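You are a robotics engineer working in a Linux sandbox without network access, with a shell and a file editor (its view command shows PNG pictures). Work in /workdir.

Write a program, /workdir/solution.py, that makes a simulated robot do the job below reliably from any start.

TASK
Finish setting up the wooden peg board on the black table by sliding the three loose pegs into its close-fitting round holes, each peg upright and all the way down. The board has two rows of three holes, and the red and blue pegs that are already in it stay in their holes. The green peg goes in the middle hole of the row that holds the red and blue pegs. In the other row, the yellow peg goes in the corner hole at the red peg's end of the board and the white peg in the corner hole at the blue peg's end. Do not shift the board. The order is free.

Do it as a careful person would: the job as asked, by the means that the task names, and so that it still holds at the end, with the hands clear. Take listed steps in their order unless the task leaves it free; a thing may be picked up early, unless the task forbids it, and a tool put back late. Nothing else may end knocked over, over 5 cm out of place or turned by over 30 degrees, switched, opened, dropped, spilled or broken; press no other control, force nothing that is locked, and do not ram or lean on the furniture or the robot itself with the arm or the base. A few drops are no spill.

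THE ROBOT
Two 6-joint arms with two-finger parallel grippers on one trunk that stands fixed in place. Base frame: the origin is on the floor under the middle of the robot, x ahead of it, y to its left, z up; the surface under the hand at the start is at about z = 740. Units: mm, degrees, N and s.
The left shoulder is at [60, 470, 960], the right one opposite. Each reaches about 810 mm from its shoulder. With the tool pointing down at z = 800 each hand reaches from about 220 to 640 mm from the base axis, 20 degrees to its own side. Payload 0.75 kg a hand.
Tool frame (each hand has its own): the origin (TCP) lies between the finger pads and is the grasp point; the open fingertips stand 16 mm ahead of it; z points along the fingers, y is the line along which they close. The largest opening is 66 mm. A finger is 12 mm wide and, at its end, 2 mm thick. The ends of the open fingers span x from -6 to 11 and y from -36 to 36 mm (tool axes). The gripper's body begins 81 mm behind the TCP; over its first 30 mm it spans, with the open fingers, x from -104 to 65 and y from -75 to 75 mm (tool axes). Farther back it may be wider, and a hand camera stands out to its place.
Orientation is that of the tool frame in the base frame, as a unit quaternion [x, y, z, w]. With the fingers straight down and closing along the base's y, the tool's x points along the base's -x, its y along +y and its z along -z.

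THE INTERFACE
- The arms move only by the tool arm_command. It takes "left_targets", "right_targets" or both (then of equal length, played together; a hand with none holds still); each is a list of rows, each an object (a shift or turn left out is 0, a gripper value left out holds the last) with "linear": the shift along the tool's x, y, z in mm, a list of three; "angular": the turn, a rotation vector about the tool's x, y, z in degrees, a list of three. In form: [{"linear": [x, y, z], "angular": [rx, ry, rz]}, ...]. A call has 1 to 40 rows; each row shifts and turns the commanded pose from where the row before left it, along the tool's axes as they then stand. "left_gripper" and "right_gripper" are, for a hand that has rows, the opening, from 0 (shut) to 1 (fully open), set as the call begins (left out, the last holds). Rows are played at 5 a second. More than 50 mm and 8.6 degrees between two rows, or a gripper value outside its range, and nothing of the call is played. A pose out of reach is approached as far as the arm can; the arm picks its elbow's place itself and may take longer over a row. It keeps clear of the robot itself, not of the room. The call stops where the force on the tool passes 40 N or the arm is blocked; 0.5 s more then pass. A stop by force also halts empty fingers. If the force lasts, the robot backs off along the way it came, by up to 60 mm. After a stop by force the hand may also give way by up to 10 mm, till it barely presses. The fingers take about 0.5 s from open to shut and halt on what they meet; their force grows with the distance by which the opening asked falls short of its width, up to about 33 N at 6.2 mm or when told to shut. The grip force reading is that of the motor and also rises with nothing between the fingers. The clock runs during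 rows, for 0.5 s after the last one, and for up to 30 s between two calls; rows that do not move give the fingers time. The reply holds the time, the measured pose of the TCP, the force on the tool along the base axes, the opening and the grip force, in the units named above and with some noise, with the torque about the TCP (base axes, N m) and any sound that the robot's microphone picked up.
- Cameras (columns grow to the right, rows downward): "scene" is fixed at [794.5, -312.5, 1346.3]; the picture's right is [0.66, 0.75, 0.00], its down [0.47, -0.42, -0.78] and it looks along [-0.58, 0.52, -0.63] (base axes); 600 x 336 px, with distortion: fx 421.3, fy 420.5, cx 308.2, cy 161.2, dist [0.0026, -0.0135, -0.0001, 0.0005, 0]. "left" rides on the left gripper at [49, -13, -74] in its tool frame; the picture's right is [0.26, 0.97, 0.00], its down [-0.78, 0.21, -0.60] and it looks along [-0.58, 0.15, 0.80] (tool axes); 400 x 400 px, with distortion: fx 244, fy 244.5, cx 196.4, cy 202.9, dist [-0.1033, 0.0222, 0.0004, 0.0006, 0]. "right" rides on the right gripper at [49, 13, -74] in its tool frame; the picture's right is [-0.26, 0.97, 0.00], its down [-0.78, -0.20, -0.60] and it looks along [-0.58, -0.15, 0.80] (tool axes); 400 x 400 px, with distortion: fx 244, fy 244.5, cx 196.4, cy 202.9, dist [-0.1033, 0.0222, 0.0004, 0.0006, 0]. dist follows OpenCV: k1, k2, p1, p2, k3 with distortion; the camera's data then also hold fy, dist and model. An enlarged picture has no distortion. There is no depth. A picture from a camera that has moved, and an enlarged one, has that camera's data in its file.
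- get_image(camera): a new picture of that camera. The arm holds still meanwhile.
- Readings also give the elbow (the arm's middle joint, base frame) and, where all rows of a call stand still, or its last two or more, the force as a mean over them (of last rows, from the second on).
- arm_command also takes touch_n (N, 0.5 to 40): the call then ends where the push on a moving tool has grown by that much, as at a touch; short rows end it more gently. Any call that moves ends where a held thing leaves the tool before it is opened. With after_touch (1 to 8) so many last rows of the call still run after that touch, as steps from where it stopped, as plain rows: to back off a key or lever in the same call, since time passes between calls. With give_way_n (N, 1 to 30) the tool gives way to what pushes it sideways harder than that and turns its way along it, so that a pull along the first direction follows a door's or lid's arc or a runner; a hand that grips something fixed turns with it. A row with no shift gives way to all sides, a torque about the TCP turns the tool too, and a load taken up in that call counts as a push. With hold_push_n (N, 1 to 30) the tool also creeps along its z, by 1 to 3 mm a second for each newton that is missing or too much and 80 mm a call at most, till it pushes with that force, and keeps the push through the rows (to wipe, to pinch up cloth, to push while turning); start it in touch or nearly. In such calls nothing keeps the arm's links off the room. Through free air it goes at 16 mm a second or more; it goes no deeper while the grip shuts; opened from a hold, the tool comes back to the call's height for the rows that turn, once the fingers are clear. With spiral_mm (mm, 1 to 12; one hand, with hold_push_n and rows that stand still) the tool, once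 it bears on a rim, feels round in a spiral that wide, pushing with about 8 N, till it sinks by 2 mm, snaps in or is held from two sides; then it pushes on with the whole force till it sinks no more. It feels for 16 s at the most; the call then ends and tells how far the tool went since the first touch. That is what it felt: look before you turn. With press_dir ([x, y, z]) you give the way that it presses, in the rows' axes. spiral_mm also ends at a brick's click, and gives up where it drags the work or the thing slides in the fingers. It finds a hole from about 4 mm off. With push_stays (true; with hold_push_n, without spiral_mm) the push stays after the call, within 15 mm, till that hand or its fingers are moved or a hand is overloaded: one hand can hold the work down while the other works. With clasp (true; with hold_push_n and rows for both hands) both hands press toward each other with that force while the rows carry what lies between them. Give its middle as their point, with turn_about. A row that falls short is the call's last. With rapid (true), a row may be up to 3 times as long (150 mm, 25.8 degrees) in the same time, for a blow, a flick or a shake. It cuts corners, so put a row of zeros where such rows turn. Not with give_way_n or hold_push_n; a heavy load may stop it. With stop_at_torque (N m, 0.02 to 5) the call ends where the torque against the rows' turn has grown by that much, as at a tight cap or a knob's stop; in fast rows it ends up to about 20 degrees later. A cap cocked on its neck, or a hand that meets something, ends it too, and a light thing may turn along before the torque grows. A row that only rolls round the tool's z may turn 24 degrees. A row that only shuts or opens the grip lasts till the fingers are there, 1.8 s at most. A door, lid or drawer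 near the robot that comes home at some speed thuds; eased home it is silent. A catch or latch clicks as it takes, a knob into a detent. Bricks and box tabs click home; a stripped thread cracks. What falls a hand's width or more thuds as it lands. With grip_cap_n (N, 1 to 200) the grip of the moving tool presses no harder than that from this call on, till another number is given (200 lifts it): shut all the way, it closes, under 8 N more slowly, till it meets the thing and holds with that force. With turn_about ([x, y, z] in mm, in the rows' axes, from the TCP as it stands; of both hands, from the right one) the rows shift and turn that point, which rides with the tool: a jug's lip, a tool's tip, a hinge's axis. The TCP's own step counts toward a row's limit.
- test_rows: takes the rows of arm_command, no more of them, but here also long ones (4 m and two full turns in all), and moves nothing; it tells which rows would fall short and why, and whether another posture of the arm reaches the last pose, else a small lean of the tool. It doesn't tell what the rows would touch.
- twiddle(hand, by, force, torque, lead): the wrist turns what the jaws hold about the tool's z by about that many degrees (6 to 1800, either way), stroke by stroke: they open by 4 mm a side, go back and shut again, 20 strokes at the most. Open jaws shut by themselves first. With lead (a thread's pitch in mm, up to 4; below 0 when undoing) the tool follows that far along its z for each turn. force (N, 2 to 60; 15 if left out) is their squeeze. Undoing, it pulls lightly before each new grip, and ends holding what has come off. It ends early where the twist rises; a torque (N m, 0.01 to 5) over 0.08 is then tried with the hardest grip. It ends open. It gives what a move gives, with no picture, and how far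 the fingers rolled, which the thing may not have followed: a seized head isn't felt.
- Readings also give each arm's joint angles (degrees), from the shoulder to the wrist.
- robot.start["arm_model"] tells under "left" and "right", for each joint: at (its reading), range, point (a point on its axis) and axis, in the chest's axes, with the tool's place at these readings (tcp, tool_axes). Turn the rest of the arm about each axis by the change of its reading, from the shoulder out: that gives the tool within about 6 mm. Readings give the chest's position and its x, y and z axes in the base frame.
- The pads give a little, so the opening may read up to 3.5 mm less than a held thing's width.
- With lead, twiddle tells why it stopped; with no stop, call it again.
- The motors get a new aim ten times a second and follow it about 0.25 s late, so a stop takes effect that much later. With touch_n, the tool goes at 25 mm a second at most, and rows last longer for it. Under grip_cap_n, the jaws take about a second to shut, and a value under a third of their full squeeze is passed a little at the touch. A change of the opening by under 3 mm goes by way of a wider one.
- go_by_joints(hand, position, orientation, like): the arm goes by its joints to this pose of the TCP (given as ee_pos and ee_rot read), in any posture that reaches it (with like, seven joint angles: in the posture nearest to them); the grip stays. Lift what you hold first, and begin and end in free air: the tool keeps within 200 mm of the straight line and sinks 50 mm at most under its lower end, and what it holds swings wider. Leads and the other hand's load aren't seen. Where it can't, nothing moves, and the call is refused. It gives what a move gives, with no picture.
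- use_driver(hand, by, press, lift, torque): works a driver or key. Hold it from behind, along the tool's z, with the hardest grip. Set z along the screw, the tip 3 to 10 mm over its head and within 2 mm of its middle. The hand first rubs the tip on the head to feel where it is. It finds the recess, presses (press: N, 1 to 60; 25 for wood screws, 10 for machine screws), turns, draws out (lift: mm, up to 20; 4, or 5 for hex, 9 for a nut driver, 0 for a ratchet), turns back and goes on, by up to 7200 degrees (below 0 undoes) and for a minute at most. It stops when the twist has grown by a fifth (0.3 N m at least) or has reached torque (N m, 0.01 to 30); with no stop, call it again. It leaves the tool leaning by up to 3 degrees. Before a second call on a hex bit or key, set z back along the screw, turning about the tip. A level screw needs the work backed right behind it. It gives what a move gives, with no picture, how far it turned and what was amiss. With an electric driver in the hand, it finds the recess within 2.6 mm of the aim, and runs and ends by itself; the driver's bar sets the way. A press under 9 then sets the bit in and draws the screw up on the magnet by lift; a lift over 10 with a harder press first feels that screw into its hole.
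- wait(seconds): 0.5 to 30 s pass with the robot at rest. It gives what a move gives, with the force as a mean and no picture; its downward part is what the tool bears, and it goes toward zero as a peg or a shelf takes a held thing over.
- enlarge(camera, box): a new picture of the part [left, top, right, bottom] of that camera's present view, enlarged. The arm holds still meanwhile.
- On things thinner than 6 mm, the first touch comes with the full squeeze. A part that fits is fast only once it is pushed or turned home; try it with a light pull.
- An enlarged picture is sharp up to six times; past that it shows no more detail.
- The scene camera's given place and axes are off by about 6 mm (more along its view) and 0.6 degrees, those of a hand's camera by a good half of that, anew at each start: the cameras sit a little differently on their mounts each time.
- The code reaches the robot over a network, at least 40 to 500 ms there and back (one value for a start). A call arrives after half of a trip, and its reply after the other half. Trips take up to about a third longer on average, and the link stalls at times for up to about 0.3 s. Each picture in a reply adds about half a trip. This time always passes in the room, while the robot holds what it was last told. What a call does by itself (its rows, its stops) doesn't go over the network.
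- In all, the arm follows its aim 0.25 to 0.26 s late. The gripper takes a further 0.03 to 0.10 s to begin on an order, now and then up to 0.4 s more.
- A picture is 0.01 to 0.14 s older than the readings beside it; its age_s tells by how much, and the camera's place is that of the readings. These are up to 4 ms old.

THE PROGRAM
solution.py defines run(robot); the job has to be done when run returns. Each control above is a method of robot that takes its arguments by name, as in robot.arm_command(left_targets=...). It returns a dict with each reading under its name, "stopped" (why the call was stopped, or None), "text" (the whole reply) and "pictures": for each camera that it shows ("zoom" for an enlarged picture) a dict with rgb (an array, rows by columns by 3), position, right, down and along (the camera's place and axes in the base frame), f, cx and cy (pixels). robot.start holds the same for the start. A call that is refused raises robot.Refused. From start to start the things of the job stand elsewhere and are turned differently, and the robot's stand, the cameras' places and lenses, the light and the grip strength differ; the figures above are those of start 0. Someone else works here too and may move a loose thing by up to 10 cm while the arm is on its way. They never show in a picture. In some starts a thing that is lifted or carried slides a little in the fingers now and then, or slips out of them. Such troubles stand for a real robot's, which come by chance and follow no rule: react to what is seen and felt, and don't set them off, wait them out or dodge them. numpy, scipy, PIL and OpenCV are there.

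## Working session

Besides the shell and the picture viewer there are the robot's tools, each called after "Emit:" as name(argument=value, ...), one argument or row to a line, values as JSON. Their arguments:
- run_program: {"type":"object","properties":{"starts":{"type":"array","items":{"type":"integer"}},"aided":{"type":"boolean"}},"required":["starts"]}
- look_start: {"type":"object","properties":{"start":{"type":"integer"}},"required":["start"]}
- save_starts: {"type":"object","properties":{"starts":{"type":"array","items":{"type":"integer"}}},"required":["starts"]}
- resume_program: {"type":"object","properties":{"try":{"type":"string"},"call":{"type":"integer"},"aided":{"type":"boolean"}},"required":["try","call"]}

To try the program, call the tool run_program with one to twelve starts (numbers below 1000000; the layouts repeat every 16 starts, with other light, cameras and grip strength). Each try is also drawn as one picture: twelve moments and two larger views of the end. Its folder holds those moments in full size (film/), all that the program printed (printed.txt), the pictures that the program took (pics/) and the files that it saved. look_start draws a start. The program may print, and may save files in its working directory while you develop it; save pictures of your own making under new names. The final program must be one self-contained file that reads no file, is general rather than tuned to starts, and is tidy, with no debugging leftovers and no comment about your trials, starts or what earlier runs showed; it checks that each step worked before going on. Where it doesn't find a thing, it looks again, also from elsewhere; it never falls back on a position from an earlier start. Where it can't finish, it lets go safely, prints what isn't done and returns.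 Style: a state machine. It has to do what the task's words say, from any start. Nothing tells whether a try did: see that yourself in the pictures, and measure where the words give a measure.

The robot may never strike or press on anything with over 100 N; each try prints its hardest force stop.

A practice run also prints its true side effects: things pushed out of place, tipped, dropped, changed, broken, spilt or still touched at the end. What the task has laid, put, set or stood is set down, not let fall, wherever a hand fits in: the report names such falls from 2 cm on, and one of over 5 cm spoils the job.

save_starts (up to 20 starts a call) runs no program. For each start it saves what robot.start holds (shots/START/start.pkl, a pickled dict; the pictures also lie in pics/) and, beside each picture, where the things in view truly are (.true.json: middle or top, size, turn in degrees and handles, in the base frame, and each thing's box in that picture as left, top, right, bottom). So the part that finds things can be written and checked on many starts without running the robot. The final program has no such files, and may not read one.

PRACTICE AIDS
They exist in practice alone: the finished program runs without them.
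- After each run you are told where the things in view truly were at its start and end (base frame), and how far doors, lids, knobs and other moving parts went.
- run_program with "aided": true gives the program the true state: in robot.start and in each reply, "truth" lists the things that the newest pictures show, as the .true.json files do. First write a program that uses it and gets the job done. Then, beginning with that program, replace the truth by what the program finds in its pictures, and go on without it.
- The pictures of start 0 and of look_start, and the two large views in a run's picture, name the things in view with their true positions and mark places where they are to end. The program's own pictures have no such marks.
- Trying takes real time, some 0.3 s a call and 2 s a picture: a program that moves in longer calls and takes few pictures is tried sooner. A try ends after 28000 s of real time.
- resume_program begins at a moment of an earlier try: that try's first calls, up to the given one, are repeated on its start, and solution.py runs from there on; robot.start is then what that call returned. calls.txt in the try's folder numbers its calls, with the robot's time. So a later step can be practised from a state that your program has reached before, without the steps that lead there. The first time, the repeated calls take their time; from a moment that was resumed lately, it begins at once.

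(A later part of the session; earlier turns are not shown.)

Emit:
run_program(
  starts=[472539,902892,981293,844942,322559,613536,349729,841298,501059,520516,851957,727430],
)

```text
start 472539: the program ran to its end; ended at 201 s after 106 calls; force stops 0; side effects: none; picture: runs/037_start472539/film.png
truly, at the start (base frame, mm): wooden peg middle [543.0, -182.0, 770.0], turned 10.0 degrees; back middle hole top [450.0, 0.0, 746.0], turned -90.0 degrees; wooden peg middle [446.0, 130.0, 770.0], turned -90.0 degrees; front left hole top [402.0, 48.0, 746.0], turned -90.0 degrees; wooden peg middle [421.0, -143.0, 770.0], turned 154.0 degrees; front right hole top [402.0, -48.0, 746.0], turned -90.0 degrees; wooden peg middle [450.0, 48.0, 776.0], turned -90.0 degrees; wooden peg middle [450.0, -48.0, 776.0], turned -90.0 degrees; peg board middle [426.0, 0.0, 753.0], turned -90.0 degrees; tumbler middle [595.0, 80.0, 786.0], turned -90.0 degrees; lid middle [730.0, 80.0, 900.0], turned -60.0 degrees
truly, at the end (base frame, mm): wooden peg middle [450.0, 0.0, 776.0], turned 48.0 degrees; back middle hole top [450.0, 0.0, 746.0], turned -90.0 degrees; wooden peg middle [403.0, 48.0, 776.0], turned -98.0 degrees; front left hole top [402.0, 48.0, 746.0], turned -90.0 degrees; wooden peg middle [402.0, -48.0, 776.0], turned 165.0 degrees; front right hole top [402.0, -48.0, 746.0], turned -90.0 degrees; foam ball middle [626.0, -451.0, 772.0], turned -87.0 degrees; second target rod middle [702.0, -446.0, 774.0], turned to 0.0 degrees (shut 0.0, open 8.0); foam ball middle [658.0, -642.0, 773.0], turned -75.0 degrees
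truly, parts that move: second target rod turns from 0 (shut) to 8 (open) degrees: 0 at the start, 0 to 0 on the way, 0 at the end; first target rod turns from 0 (shut) to 8 (open) degrees: -0 at the start, -0 to -0 on the way, -0 at the end
SiAGLcaeIR iAGLcaeIR iiAGLcaeIR iF | calls 106 pics 39 t 201 real 196

start 902892: the program ran to its end; ended at 949 s after 369 calls; force stops 0; side effects: peg yellow is still touched; picture: runs/037_start902892/film.png
truly, at the start (base frame, mm): wooden peg middle [517.0, -56.0, 770.0], turned 146.0 degrees; back middle hole top [404.0, 42.0, 746.0], turned -90.0 degrees; wooden peg middle [400.0, 172.0, 770.0], turned -90.0 degrees; front left hole top [356.0, 90.0, 746.0], turned -90.0 degrees; wooden peg middle [367.0, -173.0, 770.0], turned 144.0 degrees; front right hole top [356.0, -6.0, 746.0], turned -90.0 degrees; wooden peg middle [404.0, 90.0, 776.0], turned -90.0 degrees; wooden peg middle [404.0, -6.0, 776.0], turned -90.0 degrees; peg board middle [380.0, 42.0, 753.0], turned -90.0 degrees; tumbler middle [645.0, 80.0, 786.0], turned -90.0 degrees
truly, at the end (base frame, mm): wooden peg middle [405.0, 42.0, 776.0], turned -175.0 degrees; back middle hole top [405.0, 43.0, 746.0], turned -90.0 degrees; wooden peg middle [399.0, 168.0, 812.0], turned -87.0 degrees; front left hole top [356.0, 90.0, 746.0], turned -90.0 degrees; wooden peg middle [357.0, -6.0, 776.0], turned 155.0 degrees; front right hole top [357.0, -6.0, 746.0], turned -90.0 degrees; wooden peg middle [404.0, 91.0, 776.0], turned -90.0 degrees; peg board middle [381.0, 42.0, 753.0], turned -90.0 degrees; wooden peg middle [405.0, -6.0, 776.0], turned -90.0 degrees; tumbler middle [645.0, 80.0, 786.0], turned -90.0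 degrees; travel mug middle [780.0, 80.0, 816.0], turned -60.0 degrees; lid middle [780.0, 80.0, 900.0], turned -60.0 degrees; foam ball middle [676.0, -451.0, 772.0], turned -87.0 degrees

    ~~~~~~~~~~~~~~~^^^^^^^^^^^^^^^^^^^^^^^^^^^^^^^^^^^^^^^^^^^^^^^^^^^^^^^^^^^^^^^^^^^^^^^^^^^^^^^^^^^^^^^
  File "solution.py", line 849, in settle
    self.travel(goal, point, stride=8)
    ~~~~~~~~~~~^^^^^^^^^^^^^^^^^^^^^^^
  File "solution.py", line 1501, in g
    r = f(self, goal, point, *a, **k); p1 = apply(self.tool, point)
  File "solution.py", line 827, in travel
    self._follow(np.array([self.chain.solve(tool, np.where(free, joints, self.joints), point, free)
    ~~~~~~~~~~~~^^^^^^^^^^^^^^^^^^^^^^^^^^^^^^^^^^^^^^^^^^^^^^^^^^^^^^^^^^^^^^^^^^^^^^^^^^^^^^^^^^^
                           for tool, joints in zip(poses, path)]), free)
                           ^^^^^^^^^^^^^^^^^^^^^^^^^^^^^^^^^^^^^^^^^^^^^
  File "solution.py", line 794, in _follow
    self._play(np.where(free, [aim - self._sag(aim) + self.bias for aim in aims], self.aim))
    ~~~~~~~~~~^^^^^^^^^^^^^^^^^^^^^^^^^^^^^^^^^^^^^^^^^^^^^^^^^^^^^^^^^^^^^^^^^^^^^^^^^^^^^^
  File "solution.py", line 779, in _play
    self._call(self.robot.arm_command, **{f"{self.side}_targets": rows}, grip_cap_n=self.squeeze, **options)
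    ~~~~~~~~~~^^^^^^^^^^^^^^^^^^^^^^^^^^^^^^^^^^^^^^^^^^^^^^^^^^^^^^^^^^^^^^^^^^^^^^^^^^^^^^^^^^^^^^^^^^^^^^
  File "solution.py", line 720, in _call
    reply = control(**arguments)
  File "solution.py", line 1515, in g
    if s.n > 700 or _tm.time() - s.t0 > 700: raise RuntimeError("DEV LIMIT")
                                             ^^^^^^^^^^^^^^^^^^^^^^^^^^^^^^^
RuntimeError: DEV LIMIT

SiAGLcaeIR iAGLcaeIR iiASiASiiASiiAGLcaLcaLcaLcaLcaLcaLcDR iiASiASiiAAGLcaLcaLcaLcaLcaLcaLcDR iiAASiiAAGLcaLcaLcaLcaLcaLcaLcD | calls 370 pics 132 t 948 real 701

start 981293: the program ran to its end; ended at 215 s after 112 calls; force stops 0; side effects: none; picture: runs/037_start981293/film.png
truly, at the start (base frame, mm): wooden peg middle [563.0, -216.0, 770.0], turned -75.0 degrees; back middle hole top [440.0, -50.0, 746.0], turned -90.0 degrees; wooden peg middle [436.0, 80.0, 770.0], turned -90.0 degrees; front left hole top [392.0, -2.0, 746.0], turned -90.0 degrees; wooden peg middle [388.0, -295.0, 770.0], turned -84.0 degrees; front right hole top [392.0, -98.0, 746.0], turned -90.0 degrees; wooden peg middle [440.0, -2.0, 776.0], turned -90.0 degrees; wooden peg middle [440.0, -98.0, 776.0], turned -90.0 degrees; peg board middle [416.0, -50.0, 753.0], turned -90.0 degrees; tumbler middle [645.0, 30.0, 786.0], turned -90.0 degrees
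truly, at the end (base frame, mm): wooden peg middle [440.0, -50.0, 776.0], turned -53.0 degrees; back middle hole top [440.0, -50.0, 746.0], turned -90.0 degrees; wooden peg middle [392.0, -2.0, 776.0], turned -92.0 degrees; front left hole top [392.0, -2.0, 746.0], turned -90.0 degrees; wooden peg middle [392.0, -98.0, 776.0], turned -64.0 degrees; front right hole top [392.0, -98.0, 746.0], turned -90.0 degrees; foam ball middle [676.0, -501.0, 772.0], turned -87.0 degrees; wooden peg middle [440.0, -98.0, 776.0], turned -90.0 degrees
truly, parts that move: second target rod turns from 0 (shut) to 8 (open) degrees: 0 at the start, 0 to 0 on the way, 0 at the end; first target rod turns from 0 (shut) to 8 (open) degrees: -0 at the start, -0 to -0 on the way, -0 at the end
SiAGLcaeIR iAGLcaeIR iiAGLcaeIR iF | calls 112 pics 39 t 214 real 199

start 844942: the program ran to its end; ended at 200 s after 100 calls; force stops 0; side effects: none; picture: runs/037_start844942/film.png
truly, at the start (base frame, mm): wooden peg middle [511.0, -33.0, 770.0], turned 154.0 degrees; back middle hole top [385.0, 50.0, 746.0], turned -90.0 degrees; wooden peg middle [381.0, 180.0, 770.0], turned -90.0 degrees; front left hole top [337.0, 98.0, 746.0], turned -90.0 degrees; wooden peg middle [328.0, -84.0, 770.0], turned -139.0 degrees; front right hole top [337.0, 2.0, 746.0], turned -90.0 degrees; wooden peg middle [385.0, 98.0, 776.0], turned -90.0 degrees; peg board middle [361.0, 50.0, 753.0], turned -90.0 degrees; wooden peg middle [385.0, 2.0, 776.0], turned -90.0 degrees; tumbler middle [595.0, 130.0, 786.0], turned -90.0 degrees; lid middle [730.0, 130.0, 900.0], turned -60.0 degrees; travel mug middle [730.0, 130.0, 816.0], turned -60.0 degrees
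truly, at the end (base frame, mm): wooden peg middle [385.0, 50.0, 776.0], turned -175.0 degrees; back middle hole top [385.0, 50.0, 746.0], turned -90.0 degrees; wooden peg middle [337.0, 98.0, 776.0], turned -96.0 degrees; front left hole top [337.0, 98.0, 746.0], turned -90.0 degrees; wooden peg middle [336.0, 2.0, 776.0], turned -133.0 degrees; front right hole top [337.0, 2.0, 746.0], turned -90.0 degrees; foam ball middle [626.0, -401.0, 772.0], turned -87.0 degrees; wooden peg middle [385.0, 98.0, 776.0], turned -90.0 degrees; foam ball middle [658.0, -592.0, 773.0], turned -75.0 degrees; second target rod middle [702.0, -396.0, 774.0], turned to 0.0 degrees (shut 0.0, open 8.0)
truly, parts that move: second target rod turns from 0 (shut) to 8 (open) degrees: 0 at the start, 0 to 0 on the way, 0 at the end; first target rod turns from 0 (shut) to 8 (open) degrees: -0 at the start, -0 to -0 on the way, -0 at the end
SiAGLcaeIR iAGLcaeIR iiAGLcaeIR iF | calls 100 pics 37 t 200 real 196

start 322559: the program ran to its end; ended at 237 s after 108 calls; force stops 0; side effects: none; picture: runs/037_start322559/film.png
truly, at the start (base frame, mm): wooden peg middle [394.0, -145.0, 770.0], turned 56.0 degrees; back middle hole top [304.0, 5.0, 746.0], turned -90.0 degrees; wooden peg middle [300.0, 135.0, 770.0], turned -90.0 degrees; front left hole top [256.0, 53.0, 746.0], turned -90.0 degrees; wooden peg middle [245.0, -136.0, 770.0], turned 62.0 degrees; front right hole top [256.0, -43.0, 746.0], turned -90.0 degrees; wooden peg middle [304.0, 53.0, 776.0], turned -90.0 degrees; wooden peg middle [304.0, -43.0, 776.0], turned -90.0 degrees; peg board middle [280.0, 5.0, 753.0], turned -90.0 degrees; tumbler middle [545.0, 30.0, 786.0], turned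 -90.0 degrees; lid middle [680.0, 30.0, 900.0], turned -60.0 degrees; foam ball middle [576.0, -501.0, 772.0], turned -87.0 degrees
truly, at the end (base frame, mm): wooden peg middle [304.0, 6.0, 776.0], turned 78.0 degrees; back middle hole top [304.0, 6.0, 746.0], turned -90.0 degrees; wooden peg middle [256.0, 53.0, 776.0], turned -67.0 degrees; front left hole top [256.0, 54.0, 746.0], turned -90.0 degrees; wooden peg middle [256.0, -42.0, 776.0], turned 113.0 degrees; front right hole top [256.0, -42.0, 746.0], turned -90.0 degrees; foam ball middle [576.0, -501.0, 772.0], turned -87.0 degrees; second target rod middle [652.0, -496.0, 774.0], turned to 0.0 degrees (shut 0.0, open 8.0); foam ball middle [608.0, -692.0, 773.0], turned -75.0 degrees
truly, parts that move: second target rod turns from 0 (shut) to 8 (open) degrees: 0 at the start, 0 to 0 on the way, 0 at the end
SiAGLcaeIR iAGLcaeIR iiAGLcaeIR iF | calls 108 pics 37 t 237 real 218

start 613536: the program ran to its end; ended at 289 s after 133 calls; force stops 0; side effects: none; picture: runs/037_start613536/film.png
truly, at the start (base frame, mm): wooden peg middle [518.0, -67.0, 770.0], turned -159.0 degrees; back middle hole top [448.0, 50.0, 746.0], turned -90.0 degrees; wooden peg middle [444.0, 180.0, 770.0], turned -90.0 degrees; front left hole top [400.0, 98.0, 746.0], turned -90.0 degrees; wooden peg middle [416.0, -88.0, 770.0], turned 5.0 degrees; front right hole top [400.0, 2.0, 746.0], turned -90.0 degrees; wooden peg middle [448.0, 98.0, 776.0], turned -90.0 degrees; peg board middle [424.0, 50.0, 753.0], turned -90.0 degrees; wooden peg middle [448.0, 2.0, 776.0], turned -90.0 degrees; foam ball middle [614.0, -788.0, 770.0], turned -53.0 degrees; foam ball middle [620.0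, -877.0, 783.0], turned -57.0 degrees; foam ball middle [658.0, -592.0, 773.0], turned -75.0 degrees; tumbler middle [595.0, 130.0, 786.0], turned -90.0 degrees; fourth target rod middle [697.0, -727.0, 772.0], turned to 0.0 degrees (shut 0.0, open 8.0); sixth target rod middle [697.0, -827.0, 783.0], turned to 0.0 degrees (shut 0.0, open 8.0); fifth target rod middle [717.0, -577.0, 774.0], turned to 0.0 degrees (shut 0.0, open 8.0)
truly, at the end (base frame, mm): wooden peg middle [446.0, 49.0, 776.0], turned -118.0 degrees; back middle hole top [446.0, 49.0, 746.0], turned -90.0 degrees; wooden peg middle [398.0, 97.0, 776.0], turned -96.0 degrees; front left hole top [398.0, 97.0, 746.0], turned -90.0 degrees; wooden peg middle [398.0, 2.0, 776.0], turned 16.0 degrees; front right hole top [398.0, 1.0, 746.0], turned -90.0 degrees; foam ball middle [626.0, -401.0, 772.0], turned -87.0 degrees; foam ball middle [658.0, -592.0, 773.0], turned -75.0 degrees; spare ball middle [690.0, 493.0, 775.0], turned -90.0 degrees; wooden peg middle [446.0, 97.0, 776.0], turned -90.0 degrees; spare ball middle [684.0, 566.0, 775.0], turned -90.0 degrees; second target rod middle [702.0, -396.0, 774.0], turned to 0.0 degrees (shut 0.0, open 8.0)
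truly, parts that move: fourth target rod turns from 0 (shut) to 8 (open) degrees: 0 at the start, 0 to 0 on the way, 0 at the end; sixth target rod turns from 0 (shut) to 8 (open) degrees: 0 at the start, 0 to 0 on the way, 0 at the end; fifth target rod turns from 0 (shut) to 8 (open) degrees: 0 at the start, 0 to 0 on the way, 0 at the end; second target rod turns from 0 (shut) to 8 (open) degrees: 0 at the start, 0 to 0 on the way, 0 at the end; first target rod turns from 0 (shut) to 8 (open) degrees: -0 at the start, -0 to -0 on the way, -0 at the end
SiAGLcaeLcaeIR iAGLcaeLcaeLcaeIR iiAGLcaeIR iF | calls 133 pics 47 t 289 real 269

start 349729: the program ran to its end; ended at 194 s after 103 calls; force stops 0; side effects: none; picture: runs/037_start349729/film.png
truly, at the start (base frame, mm): wooden peg middle [419.0, 27.0, 770.0], turned -164.0 degrees; back middle hole top [354.0, 114.0, 746.0], turned -90.0 degrees; wooden peg middle [350.0, 244.0, 770.0], turned -90.0 degrees; front left hole top [306.0, 162.0, 746.0], turned -90.0 degrees; wooden peg middle [288.0, -39.0, 770.0], turned -47.0 degrees; front right hole top [306.0, 66.0, 746.0], turned -90.0 degrees; wooden peg middle [354.0, 66.0, 776.0], turned -90.0 degrees; wooden peg middle [354.0, 162.0, 776.0], turned -90.0 degrees; peg board middle [330.0, 114.0, 753.0], turned -90.0 degrees; tumbler middle [595.0, 80.0, 786.0], turned -90.0 degrees
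truly, at the end (base frame, mm): wooden peg middle [354.0, 114.0, 776.0], turned -165.0 degrees; back middle hole top [354.0, 114.0, 746.0], turned -90.0 degrees; wooden peg middle [307.0, 162.0, 776.0], turned -105.0 degrees; front left hole top [306.0, 162.0, 746.0], turned -90.0 degrees; wooden peg middle [306.0, 67.0, 776.0], turned -24.0 degrees; front right hole top [306.0, 66.0, 746.0], turned -90.0 degrees; wooden peg middle [354.0, 162.0, 776.0], turned -90.0 degrees; foam ball middle [626.0, -451.0, 772.0], turned -87.0 degrees; peg board middle [330.0, 114.0, 753.0], turned -90.0 degrees; spare ball middle [690.0, 443.0, 775.0], turned -90.0 degrees; second target rod middle [702.0, -446.0, 774.0], turned to 0.0 degrees (shut 0.0, open 8.0); foam ball middle [658.0, -642.0, 773.0], turned -75.0 degrees; wooden peg middle [354.0, 66.0, 776.0], turned -90.0 degrees
truly, parts that move: second target rod turns from 0 (shut) to 8 (open) degrees: 0 at the start, 0 to 0 on the way, 0 at the end
SiAGLcaeIR iAGLcaeIR iAGLcaeIR iF | calls 103 pics 35 t 194 real 191

start 841298: the program ran to its end; ended at 180 s after 98 calls; force stops 0; side effects: none; picture: runs/037_start841298/film.png
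truly, at the start (base frame, mm): wooden peg middle [467.0, -34.0, 770.0], turned -145.0 degrees; back middle hole top [354.0, 95.0, 746.0], turned -90.0 degrees; wooden peg middle [350.0, 225.0, 770.0], turned -90.0 degrees; front left hole top [306.0, 143.0, 746.0], turned -90.0 degrees; wooden peg middle [294.0, -59.0, 770.0], turned -25.0 degrees; front right hole top [306.0, 47.0, 746.0], turned -90.0 degrees; wooden peg middle [354.0, 47.0, 776.0], turned -90.0 degrees; peg board middle [330.0, 95.0, 753.0], turned -90.0 degrees; wooden peg middle [354.0, 143.0, 776.0], turned -90.0 degrees; tumbler middle [595.0, 80.0, 786.0], turned -90.0 degrees; lid middle [730.0, 80.0, 900.0], turned -60.0 degrees; travel mug middle [730.0, 80.0, 816.0], turned -60.0 degrees
truly, at the end (base frame, mm): wooden peg middle [354.0, 95.0, 776.0], turned -118.0 degrees; back middle hole top [354.0, 95.0, 746.0], turned -90.0 degrees; wooden peg middle [306.0, 143.0, 776.0], turned -100.0 degrees; front left hole top [306.0, 143.0, 746.0], turned -90.0 degrees; wooden peg middle [305.0, 47.0, 776.0], turned -26.0 degrees; front right hole top [306.0, 47.0, 746.0], turned -90.0 degrees; foam ball middle [626.0, -451.0, 772.0], turned -87.0 degrees; wooden peg middle [354.0, 143.0, 776.0], turned -90.0 degrees; spare ball middle [684.0, 516.0, 775.0], turned -90.0 degrees; spare ball middle [690.0, 443.0, 775.0], turned -90.0 degrees; peg board middle [330.0, 95.0, 753.0], turned -90.0 degrees; second target rod middle [702.0, -446.0, 774.0], turned to 0.0 degrees (shut 0.0, open 8.0); foam ball middle [658.0, -642.0, 773.0], turned -75.0 degrees
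truly, parts that move: second target rod turns from 0 (shut) to 8 (open) degrees: 0 at the start, 0 to 0 on the way, 0 at the end
SiAGLcaeIR iAGLcaeIR iiAGLcaeIR iF | calls 98 pics 37 t 180 real 190

start 501059: the program ran to its end; ended at 201 s after 108 calls; force stops 0; side effects: none; picture: runs/037_start501059/film.png
truly, at the start (base frame, mm): wooden peg middle [433.0, -97.0, 770.0], turned -120.0 degrees; back middle hole top [304.0, 70.0, 746.0], turned -90.0 degrees; wooden peg middle [300.0, 200.0, 770.0], turned -90.0 degrees; front left hole top [256.0, 118.0, 746.0], turned -90.0 degrees; wooden peg middle [282.0, -147.0, 770.0], turned 36.0 degrees; front right hole top [256.0, 22.0, 746.0], turned -90.0 degrees; wooden peg middle [304.0, 22.0, 776.0], turned -90.0 degrees; peg board middle [280.0, 70.0, 753.0], turned -90.0 degrees; wooden peg middle [304.0, 118.0, 776.0], turned -90.0 degrees; tumbler middle [545.0, 30.0, 786.0], turned -90.0 degrees; lid middle [680.0, 30.0, 900.0], turned -60.0 degrees; travel mug middle [680.0, 30.0, 816.0], turned -60.0 degrees
truly, at the end (base frame, mm): wooden peg middle [304.0, 71.0, 776.0], turned -97.0 degrees; back middle hole top [304.0, 71.0, 746.0], turned -90.0 degrees; wooden peg middle [256.0, 119.0, 776.0], turned -95.0 degrees; front left hole top [256.0, 119.0, 746.0], turned -90.0 degrees; wooden peg middle [256.0, 23.0, 776.0], turned 67.0 degrees; front right hole top [256.0, 23.0, 746.0], turned -90.0 degrees; foam ball middle [576.0, -501.0, 772.0], turned -87.0 degrees; second target rod middle [652.0, -496.0, 774.0], turned to 0.0 degrees (shut 0.0, open 8.0); wooden peg middle [304.0, 119.0, 776.0], turned -90.0 degrees; foam ball middle [608.0, -692.0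, 773.0], turned -75.0 degrees
truly, parts that move: second target rod turns from 0 (shut) to 8 (open) degrees: 0 at the start, 0 to 0 on the way, 0 at the end
SiAGLcaeIR iAGLcaeIR iiAGLcaeIR iF | calls 108 pics 40 t 201 real 205

start 520516: the program ran to its end; ended at 185 s after 97 calls; force stops 0; side effects: none; picture: runs/037_start520516/film.png
truly, at the start (base frame, mm): wooden peg middle [490.0, -180.0, 770.0], turned -149.0 degrees; back middle hole top [404.0, -84.0, 746.0], turned -90.0 degrees; wooden peg middle [400.0, 46.0, 770.0], turned -90.0 degrees; front left hole top [356.0, -36.0, 746.0], turned -90.0 degrees; wooden peg middle [378.0, -347.0, 770.0], turned -169.0 degrees; front right hole top [356.0, -132.0, 746.0], turned -90.0 degrees; wooden peg middle [404.0, -132.0, 776.0], turned -90.0 degrees; wooden peg middle [404.0, -36.0, 776.0], turned -90.0 degrees; peg board middle [380.0, -84.0, 753.0], turned -90.0 degrees
truly, at the end (base frame, mm): wooden peg middle [405.0, -84.0, 776.0], turned -130.0 degrees; back middle hole top [404.0, -84.0, 746.0], turned -90.0 degrees; wooden peg middle [357.0, -36.0, 776.0], turned -94.0 degrees; front left hole top [356.0, -36.0, 746.0], turned -90.0 degrees; wooden peg middle [357.0, -132.0, 776.0], turned -139.0 degrees; front right hole top [356.0, -132.0, 746.0], turned -90.0 degrees; wooden peg middle [404.0, -132.0, 776.0], turned -90.0 degrees; foam ball middle [676.0, -501.0, 772.0], turned -87.0 degrees; peg board middle [380.0, -84.0, 753.0], turned -90.0 degrees
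SiAGLcaeIR iAGLcaeIR iAGLcaeIR iF | calls 97 pics 35 t 185 real 197

start 851957: the program ran to its end; ended at 421 s after 195 calls; force stops 0; side effects: none; picture: runs/037_start851957/film.png
truly, at the start (base frame, mm): wooden peg middle [461.0, -72.0, 770.0], turned -151.0 degrees; back middle hole top [354.0, 71.0, 746.0], turned -90.0 degrees; wooden peg middle [350.0, 201.0, 770.0], turned -90.0 degrees; front left hole top [306.0, 119.0, 746.0], turned -90.0 degrees; wooden peg middle [332.0, -37.0, 770.0], turned -43.0 degrees; front right hole top [306.0, 23.0, 746.0], turned -90.0 degrees; wooden peg middle [354.0, 119.0, 776.0], turned -90.0 degrees; peg board middle [330.0, 71.0, 753.0], turned -90.0 degrees; wooden peg middle [354.0, 23.0, 776.0], turned -90.0 degrees; tumbler middle [595.0, 80.0, 786.0], turned -90.0 degrees; lid middle [730.0, 80.0, 900.0], turned -60.0 degrees; travel mug middle [730.0, 80.0, 816.0], turned -60.0 degrees
truly, at the end (base frame, mm): wooden peg middle [356.0, 71.0, 776.0], turned -132.0 degrees; back middle hole top [356.0, 71.0, 746.0], turned -91.0 degrees; wooden peg middle [309.0, 120.0, 776.0], turned -96.0 degrees; front left hole top [309.0, 120.0, 746.0], turned -91.0 degrees; wooden peg middle [307.0, 24.0, 776.0], turned -42.0 degrees; front right hole top [307.0, 24.0, 746.0], turned -91.0 degrees; foam ball middle [626.0, -451.0, 772.0], turned -87.0 degrees; wooden peg middle [357.0, 119.0, 776.0], turned -91.0 degrees; second target rod middle [702.0, -446.0, 774.0], turned to 0.0 degrees (shut 0.0, open 8.0); foam ball middle [658.0, -642.0, 773.0], turned -75.0 degrees
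truly, parts that move: second target rod turns from 0 (shut) to 8 (open) degrees: 0 at the start, 0 to 0 on the way, 0 at the end
SiAGLcaeIR iAGLcaeIR iiAGLcaeLcaeLcaeLcaeILcaeLcDR iAGLcaeIR iF | calls 195 pics 66 t 421 real 367

start 727430: the program ran to its end; ended at 315 s after 130 calls; force stops 0; side effects: none; picture: runs/037_start727430/film.png
truly, at the start (base frame, mm): wooden peg middle [338.0, -146.0, 770.0], turned -150.0 degrees; back middle hole top [304.0, 45.0, 746.0], turned -90.0 degrees; wooden peg middle [300.0, 175.0, 770.0], turned -90.0 degrees; front left hole top [256.0, 93.0, 746.0], turned -90.0 degrees; wooden peg middle [257.0, -199.0, 770.0], turned 9.0 degrees; front right hole top [256.0, -3.0, 746.0], turned -90.0 degrees; wooden peg middle [304.0, 93.0, 776.0], turned -90.0 degrees; wooden peg middle [304.0, -3.0, 776.0], turned -90.0 degrees; peg board middle [280.0, 45.0, 753.0], turned -90.0 degrees; tumbler middle [545.0, 80.0, 786.0], turned -90.0 degrees; lid middle [680.0, 80.0, 900.0], turned -60.0 degrees; travel mug middle [680.0, 80.0, 816.0], turned -60.0 degrees; spare ball middle [640.0, 443.0, 775.0], turned -90.0 degrees
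truly, at the end (base frame, mm): wooden peg middle [304.0, 45.0, 776.0], turned -142.0 degrees; back middle hole top [304.0, 45.0, 746.0], turned -90.0 degrees; wooden peg middle [256.0, 93.0, 776.0], turned -84.0 degrees; front left hole top [256.0, 93.0, 746.0], turned -90.0 degrees; wooden peg middle [256.0, -4.0, 776.0], turned 9.0 degrees; front right hole top [256.0, -3.0, 746.0], turned -90.0 degrees; foam ball middle [576.0, -451.0, 772.0], turned -87.0 degrees; second target rod middle [652.0, -446.0, 774.0], turned to 0.0 degrees (shut 0.0, open 8.0); foam ball middle [608.0, -642.0, 773.0], turned -75.0 degrees; wooden peg middle [304.0, 93.0, 776.0], turned -90.0 degrees; fifth target rod middle [667.0, -627.0, 774.0], turned to 0.0 degrees (shut 0.0, open 8.0); ball tray middle [700.0, 480.0, 757.0], turned -88.0 degrees
truly, parts that move: second target rod turns from 0 (shut) to 8 (open) degrees: 0 at the start, 0 to 0 on the way, 0 at the end; fifth target rod turns from 0 (shut) to 8 (open) degrees: 0 at the start, 0 to 0 on the way, 0 at the end
SiAGLcaeIR iAGLcaeIR iiAGLcaeLcaeIR iF | calls 130 pics 44 t 315 real 282
```

```bash
cd /workdir; ls runs | tail -3; sed -n '/inspect yellow/,$p' runs/037_start902892/trace.txt | grep -v " ~ " | sed 's/  */ /g' | cut -c1-130 | head -90
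```

```text
037_start851957
037_start902892
037_start981293
[154] inspect yellow left tcp [ 328.5 451.2 1000.8] w 65.8 grip [ 9.1 -0. 48.4] 10.0
[169] fit_board v196 [376.3 47.2 764.6] n[ 1.9 -0.2] yaw -2.0 ag 0.99
[169] fit_peg v196 green [405.8 44.2 745.8] d[-0.6 -1.7 -0.2] ax[0.3 1.3] ag 0.72
[169] fit_peg v196 green [408.4 43.5 757.4] d[ 2. -2.3 11.4] ax[-9.1 5.1] ag 0.47
[169] fit_peg v196 yellow [405.5 44.4 746.1] d[-0.9 -1.5 0.1] ax[0.5 1.2] ag 0.75
[169] fit_peg v196 yellow [408.4 43.5 757.4] d[ 2. -2.3 11.4] ax[-9.1 5.1] ag 0.59
[169] find_board v203 [383.7 35.3 766. ]
[169] choose yellow left tcp [365.1 60.8 945.7] w 65.8 grip [ 9.1 -0. 48.4] 10.0
[169] loose {'yellow': ([401.0, 176.0, 770.0], 'up'), 'white': ([363.0, 4.0, 796.0], 'up')} ['green']
[169] approach white left tcp [365.1 60.8 945.7] w 65.8 grip [ 9.1 -0. 48.4] 10.0
[177] fit_peg v209 white [359.6 -1.8 758.4] d[-3.4 -6.2 -7.6] ax[ 0.6 -0. ] ag 0.22
[177] survey white left tcp [351.5 21.8 929.4] w 42.0 grip [ 9.1 -0. 48.4] 10.0
[183] find_board v214 [382.5 46.7 766. ]
[183] choose white left tcp [ 328.9 451.2 1001.2] w 42.0 grip [ 9.1 -0. 48.4] 10.0
[183] loose {'white': ([364.0, 5.0, 796.0], 'up'), 'yellow': ([401.0, 176.0, 770.0], 'up')} ['green']
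[183] inspect white left tcp [ 328.9 451.2 1001.2] w 42.0 grip [ 9.1 -0. 48.4] 10.0
[194] fit_board v220 [381.8 46.4 765.9] n[-0.7 0.7] yaw -2.1 ag 0.88
[194] fit_peg v220 green [404.4 45.6 745.4] d[ 0.8 -2. -0.6] ax[-0.3 1. ] ag 0.76
[194] fit_peg v220 green [406.2 45. 757.5] d[ 2.5 -2.6 11.5] ax[-9. 5.6] ag 0.49
[194] fit_peg v220 yellow [402.9 46.2 746.3] d[-0.7 -1.4 0.3] ax[0.7 0.7] ag 0.68
[194] fit_peg v220 yellow [406.2 45. 757.5] d[ 2.5 -2.6 11.5] ax[-9. 5.6] ag 0.61
[194] find_board v227 [381.5 46.3 766. ]
[194] choose white left tcp [364.3 70.2 947.8] w 66.0 grip [ 9.1 -0. 48.4] 10.0
[194] loose {'white': ([361.0, 6.0, 796.0], 'up'), 'yellow': ([400.0, 178.0, 770.0], 'up')} ['green']
[194] approach white left tcp [364.3 70.2 947.8] w 66.0 grip [ 9.1 -0. 48.4] 10.0
[201] fit_peg v233 white [357.2 1. 762.1] d[-3.7 -5.2 -3.9] ax[ 1.5 -0.2] ag 0.00
[201] survey white left tcp [351.9 22.2 928.2] w 42.2 grip [ 9.1 -0. 48.4] 10.0
[207] find_board v238 [380.7 48.9 766. ]
[207] choose white left tcp [ 331.2 451.9 1000.6] w 42.2 grip [ 9.1 -0. 48.4] 10.0
[207] loose {'white': ([324.0, -39.0, 750.0], 'LYING'), 'yellow': ([399.0, 178.0, 770.0], 'up')} ['green']
[207] inspect white right tcp [ 330.8 -451.2 1003.2] w 66.3 grip [42.4 -0. 17.6] 80.0
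[219] fit_board v244 [384.4 35.9 766.3] n[ 0.1 -0.1] yaw 2.1 ag 0.86
[219] fit_peg v244 green [409.5 36.8 745.2] d[ 0.8 0.4 -0.8] ax[-0.4 -0.3] ag 0.74
[219] fit_peg v244 green [412.1 37.5 757.6] d[ 3.4 1.1 11.6] ax[-9.2 -5.6] ag 0.50
[219] fit_peg v244 white [357.8 79.6 745.8] d[-1.2 -3. -0.2] ax[-0.2 0. ] ag 0.06
[219] fit_peg v244 white [358. 81.3 761.3] d[-1. -1.3 15.3] ax[13. 14.8] ag 0.13
[219] fit_peg v244 white [363.5 -13.1 745.6] d[ 0.9 0.3 -0.4] ax[-0.6 -0.3] ag 0.91
[219] fit_peg v244 white [360.9 -13.7 759.7] d[-1.6 -0.4 13.7] ax[14.1 4.6] ag 0.30
[219] fit_peg v244 yellow [408.5 36.6 745.7] d[-0.3 0.2 -0.3] ax[ 0.4 -0.3] ag 0.22
[219] fit_peg v244 yellow [411. 37.3 761.6] d[ 2.3 0.9 15.6] ax[-15.7 -13.2] ag 0.44
[219] find_board v255 [381.8 49.7 766. ]
[219] choose white right tcp [354.2 10.7 944.5] w 66.3 grip [42.4 -0. 17.6] 80.0
[219] loose {'yellow': ([402.0, 164.0, 770.0], 'up')} ['green', 'white']
[219] inspect yellow left tcp [ 331.2 451.9 1000.6] w 42.2 grip [ 9.1 -0. 48.4] 10.0
[234] fit_board v263 [380.4 48.5 766.4] n[-0.2 -0.3] yaw -1.9 ag 0.95
[234] fit_peg v263 green [403.8 45. 745.8] d[-0. -1.9 -0.2] ax[0.5 1.2] ag 0.69
[234] fit_peg v263 green [406.7 44.2 757.6] d[ 2.9 -2.7 11.6] ax[-9.1 5.1] ag 0.54
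[234] fit_peg v263 yellow [403.5 45.1 746. ] d[-0.3 -1.8 0. ] ax[0.7 1.2] ag 0.73
[234] fit_peg v263 yellow [406.7 44.2 757.6] d[ 2.9 -2.7 11.6] ax[-9.1 5.1] ag 0.67
[234] find_board v270 [383.6 34.7 766. ]
[234] choose yellow left tcp [365.8 58.9 948.6] w 66.1 grip [ 9.1 -0. 48.4] 10.0
[234] loose {'yellow': ([399.0, 177.0, 770.0], 'up'), 'white': ([324.0, -40.0, 750.0], 'LYING')} ['green']
[234] approach white right tcp [ 331.9 -452.4 1001.8] w 66.3 grip [42.4 -0. 17.6] 80.0
[252] fit_peg v278 white [298.9 -58. 754.3] d[-3.9 3.3 4.8] ax[36.3 44.3] ag 0.00
[252] fit_peg v278 white [362.7 -12.5 758.5] d[ 3.2 1.8 -7.5] ax[1.1 0.1] ag 0.47
[252] fit_peg v278 white [362.7 -12.5 758.5] d[ 3.2 1.8 -7.5] ax[1.1 0.1] ag 0.47
[252] fit_peg v278 white [362.7 -12.5 758.5] d[ 3.2 1.8 -7.5] ax[1.1 0.1] ag 0.47
[252] fit_peg v278 white [362.7 -12.5 758.6] d[ 3.2 1.7 -7.4] ax[0.9 0. ] ag 0.50
[252] survey white right tcp [347.9 -16. 871.9] w 42.0 grip [42.4 -0. 17.6] 80.0
[259] find_board v287 [379.9 47.8 766. ]
[259] choose white right tcp [ 331.4 -449.1 1000.2] w 42.0 grip [42.4 -0. 17.6] 80.0
[259] loose {'white': ([324.0, -40.0, 750.0], 'LYING'), 'yellow': ([399.0, 177.0, 770.0], 'up')} ['green']
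[259] inspect white right tcp [ 331.4 -449.1 1000.2] w 42.0 grip [42.4 -0. 17.6] 80.0
[270] fit_board v293 [384.9 35.6 765.7] n[ 0.1 -0.1] yaw 2.2 ag 0.84
[270] find_board v293 [386.5 33.7 766. ]
[270] fit_board v293 [384.9 35.6 765.7] n[ 0.1 -0.1] yaw 2.2 ag 0.84
[270] fit_peg v293 green [409.9 36.5 745.1] d[ 0.6 0.2 -0.9] ax[-0.2 -0.1] ag 0.72
[270] fit_peg v293 green [412.6 37.2 757.6] d[ 3.3 0.9 11.6] ax[-9.2 -5.5] ag 0.44
[270] fit_peg v293 white [358.2 79.3 745.6] d[-1.2 -3.2 -0.4] ax[-0.2 -0. ] ag 0.08
[270] fit_peg v293 white [358.3 81. 761.1] d[-1.2 -1.4 15.1] ax[13.3 14.4] ag 0.11
[270] fit_peg v293 white [364.1 -13.3 745.4] d[ 1. 0.2 -0.6] ax[-0.8 -0.1] ag 0.91
[270] fit_peg v293 white [361.3 -14. 759.7] d[-1.8 -0.6 13.7] ax[14.1 4.8] ag 0.24
[270] fit_peg v293 yellow [408.9 36.3 745.7] d[-0.3 0. -0.3] ax[ 0.4 -0.1] ag 0.44
[270] fit_peg v293 yellow [409.8 35.6 760.9] d[ 0.6 -0.7 14.9] ax[-16.9 -10.8] ag 0.59
[270] find_board v306 [381. 48.6 766. ]
[270] choose white right tcp [354.9 8.5 945.4] w 65.9 grip [42.4 -0. 17.6] 80.0
[270] loose {'yellow': ([403.0, 164.0, 770.0], 'up')} ['green', 'white']
[270] inspect yellow left tcp [ 330.2 451.5 1000. ] w 66.1 grip [ 9.1 -0. 48.4] 10.0
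[286] fit_board v314 [379.6 47.6 766.1] n[ 0.2 -0. ] yaw -2.0 ag 0.95
[286] fit_peg v314 green [404.2 44.8 745.9] d[-0. -1.9 -0.1] ax[0.3 1.2] ag 0.67
[286] fit_peg v314 green [406.5 44.3 757.6] d[ 2.3 -2.4 11.6] ax[-8.8 4.9] ag 0.47
[286] fit_peg v314 white [353.9 -0.9 746.1] d[-0.8 -1.3 0.1] ax[0.8 0.9] ag 0.63
[286] fit_peg v314 white [353.6 1.3 758.3] d[-1. 1. 12.3] ax[ 5.9 -10.9] ag 0.19
[286] fit_peg v314 yellow [403.4 45. 746.3] d[-0.8 -1.7 0.3] ax[0.8 1.1] ag 0.69
[286] fit_peg v314 yellow [406.8 44.2 758.5] d[ 2.6 -2.5 12.5] ax[-9.6 5.3] ag 0.61
[286] find_board v323 [385. 35. 766.]
[286] choose yellow left tcp [365.6 59.3 948.1] w 66.1 grip [ 9.1 -0. 48.4] 10.0
[286] loose {'yellow': ([398.0, 176.0, 770.0], 'up')} ['green', 'white']
[286] approach yellow left tcp [365.6 59.3 948.1] w 66.1 grip [ 9.1 -0. 48.4] 10.0
[294] fit_peg v329 yellow [397.6 178.2 745.4] d[-0.5 2.1 5.4] ax[-0.6 0. ] ag 0.97
```

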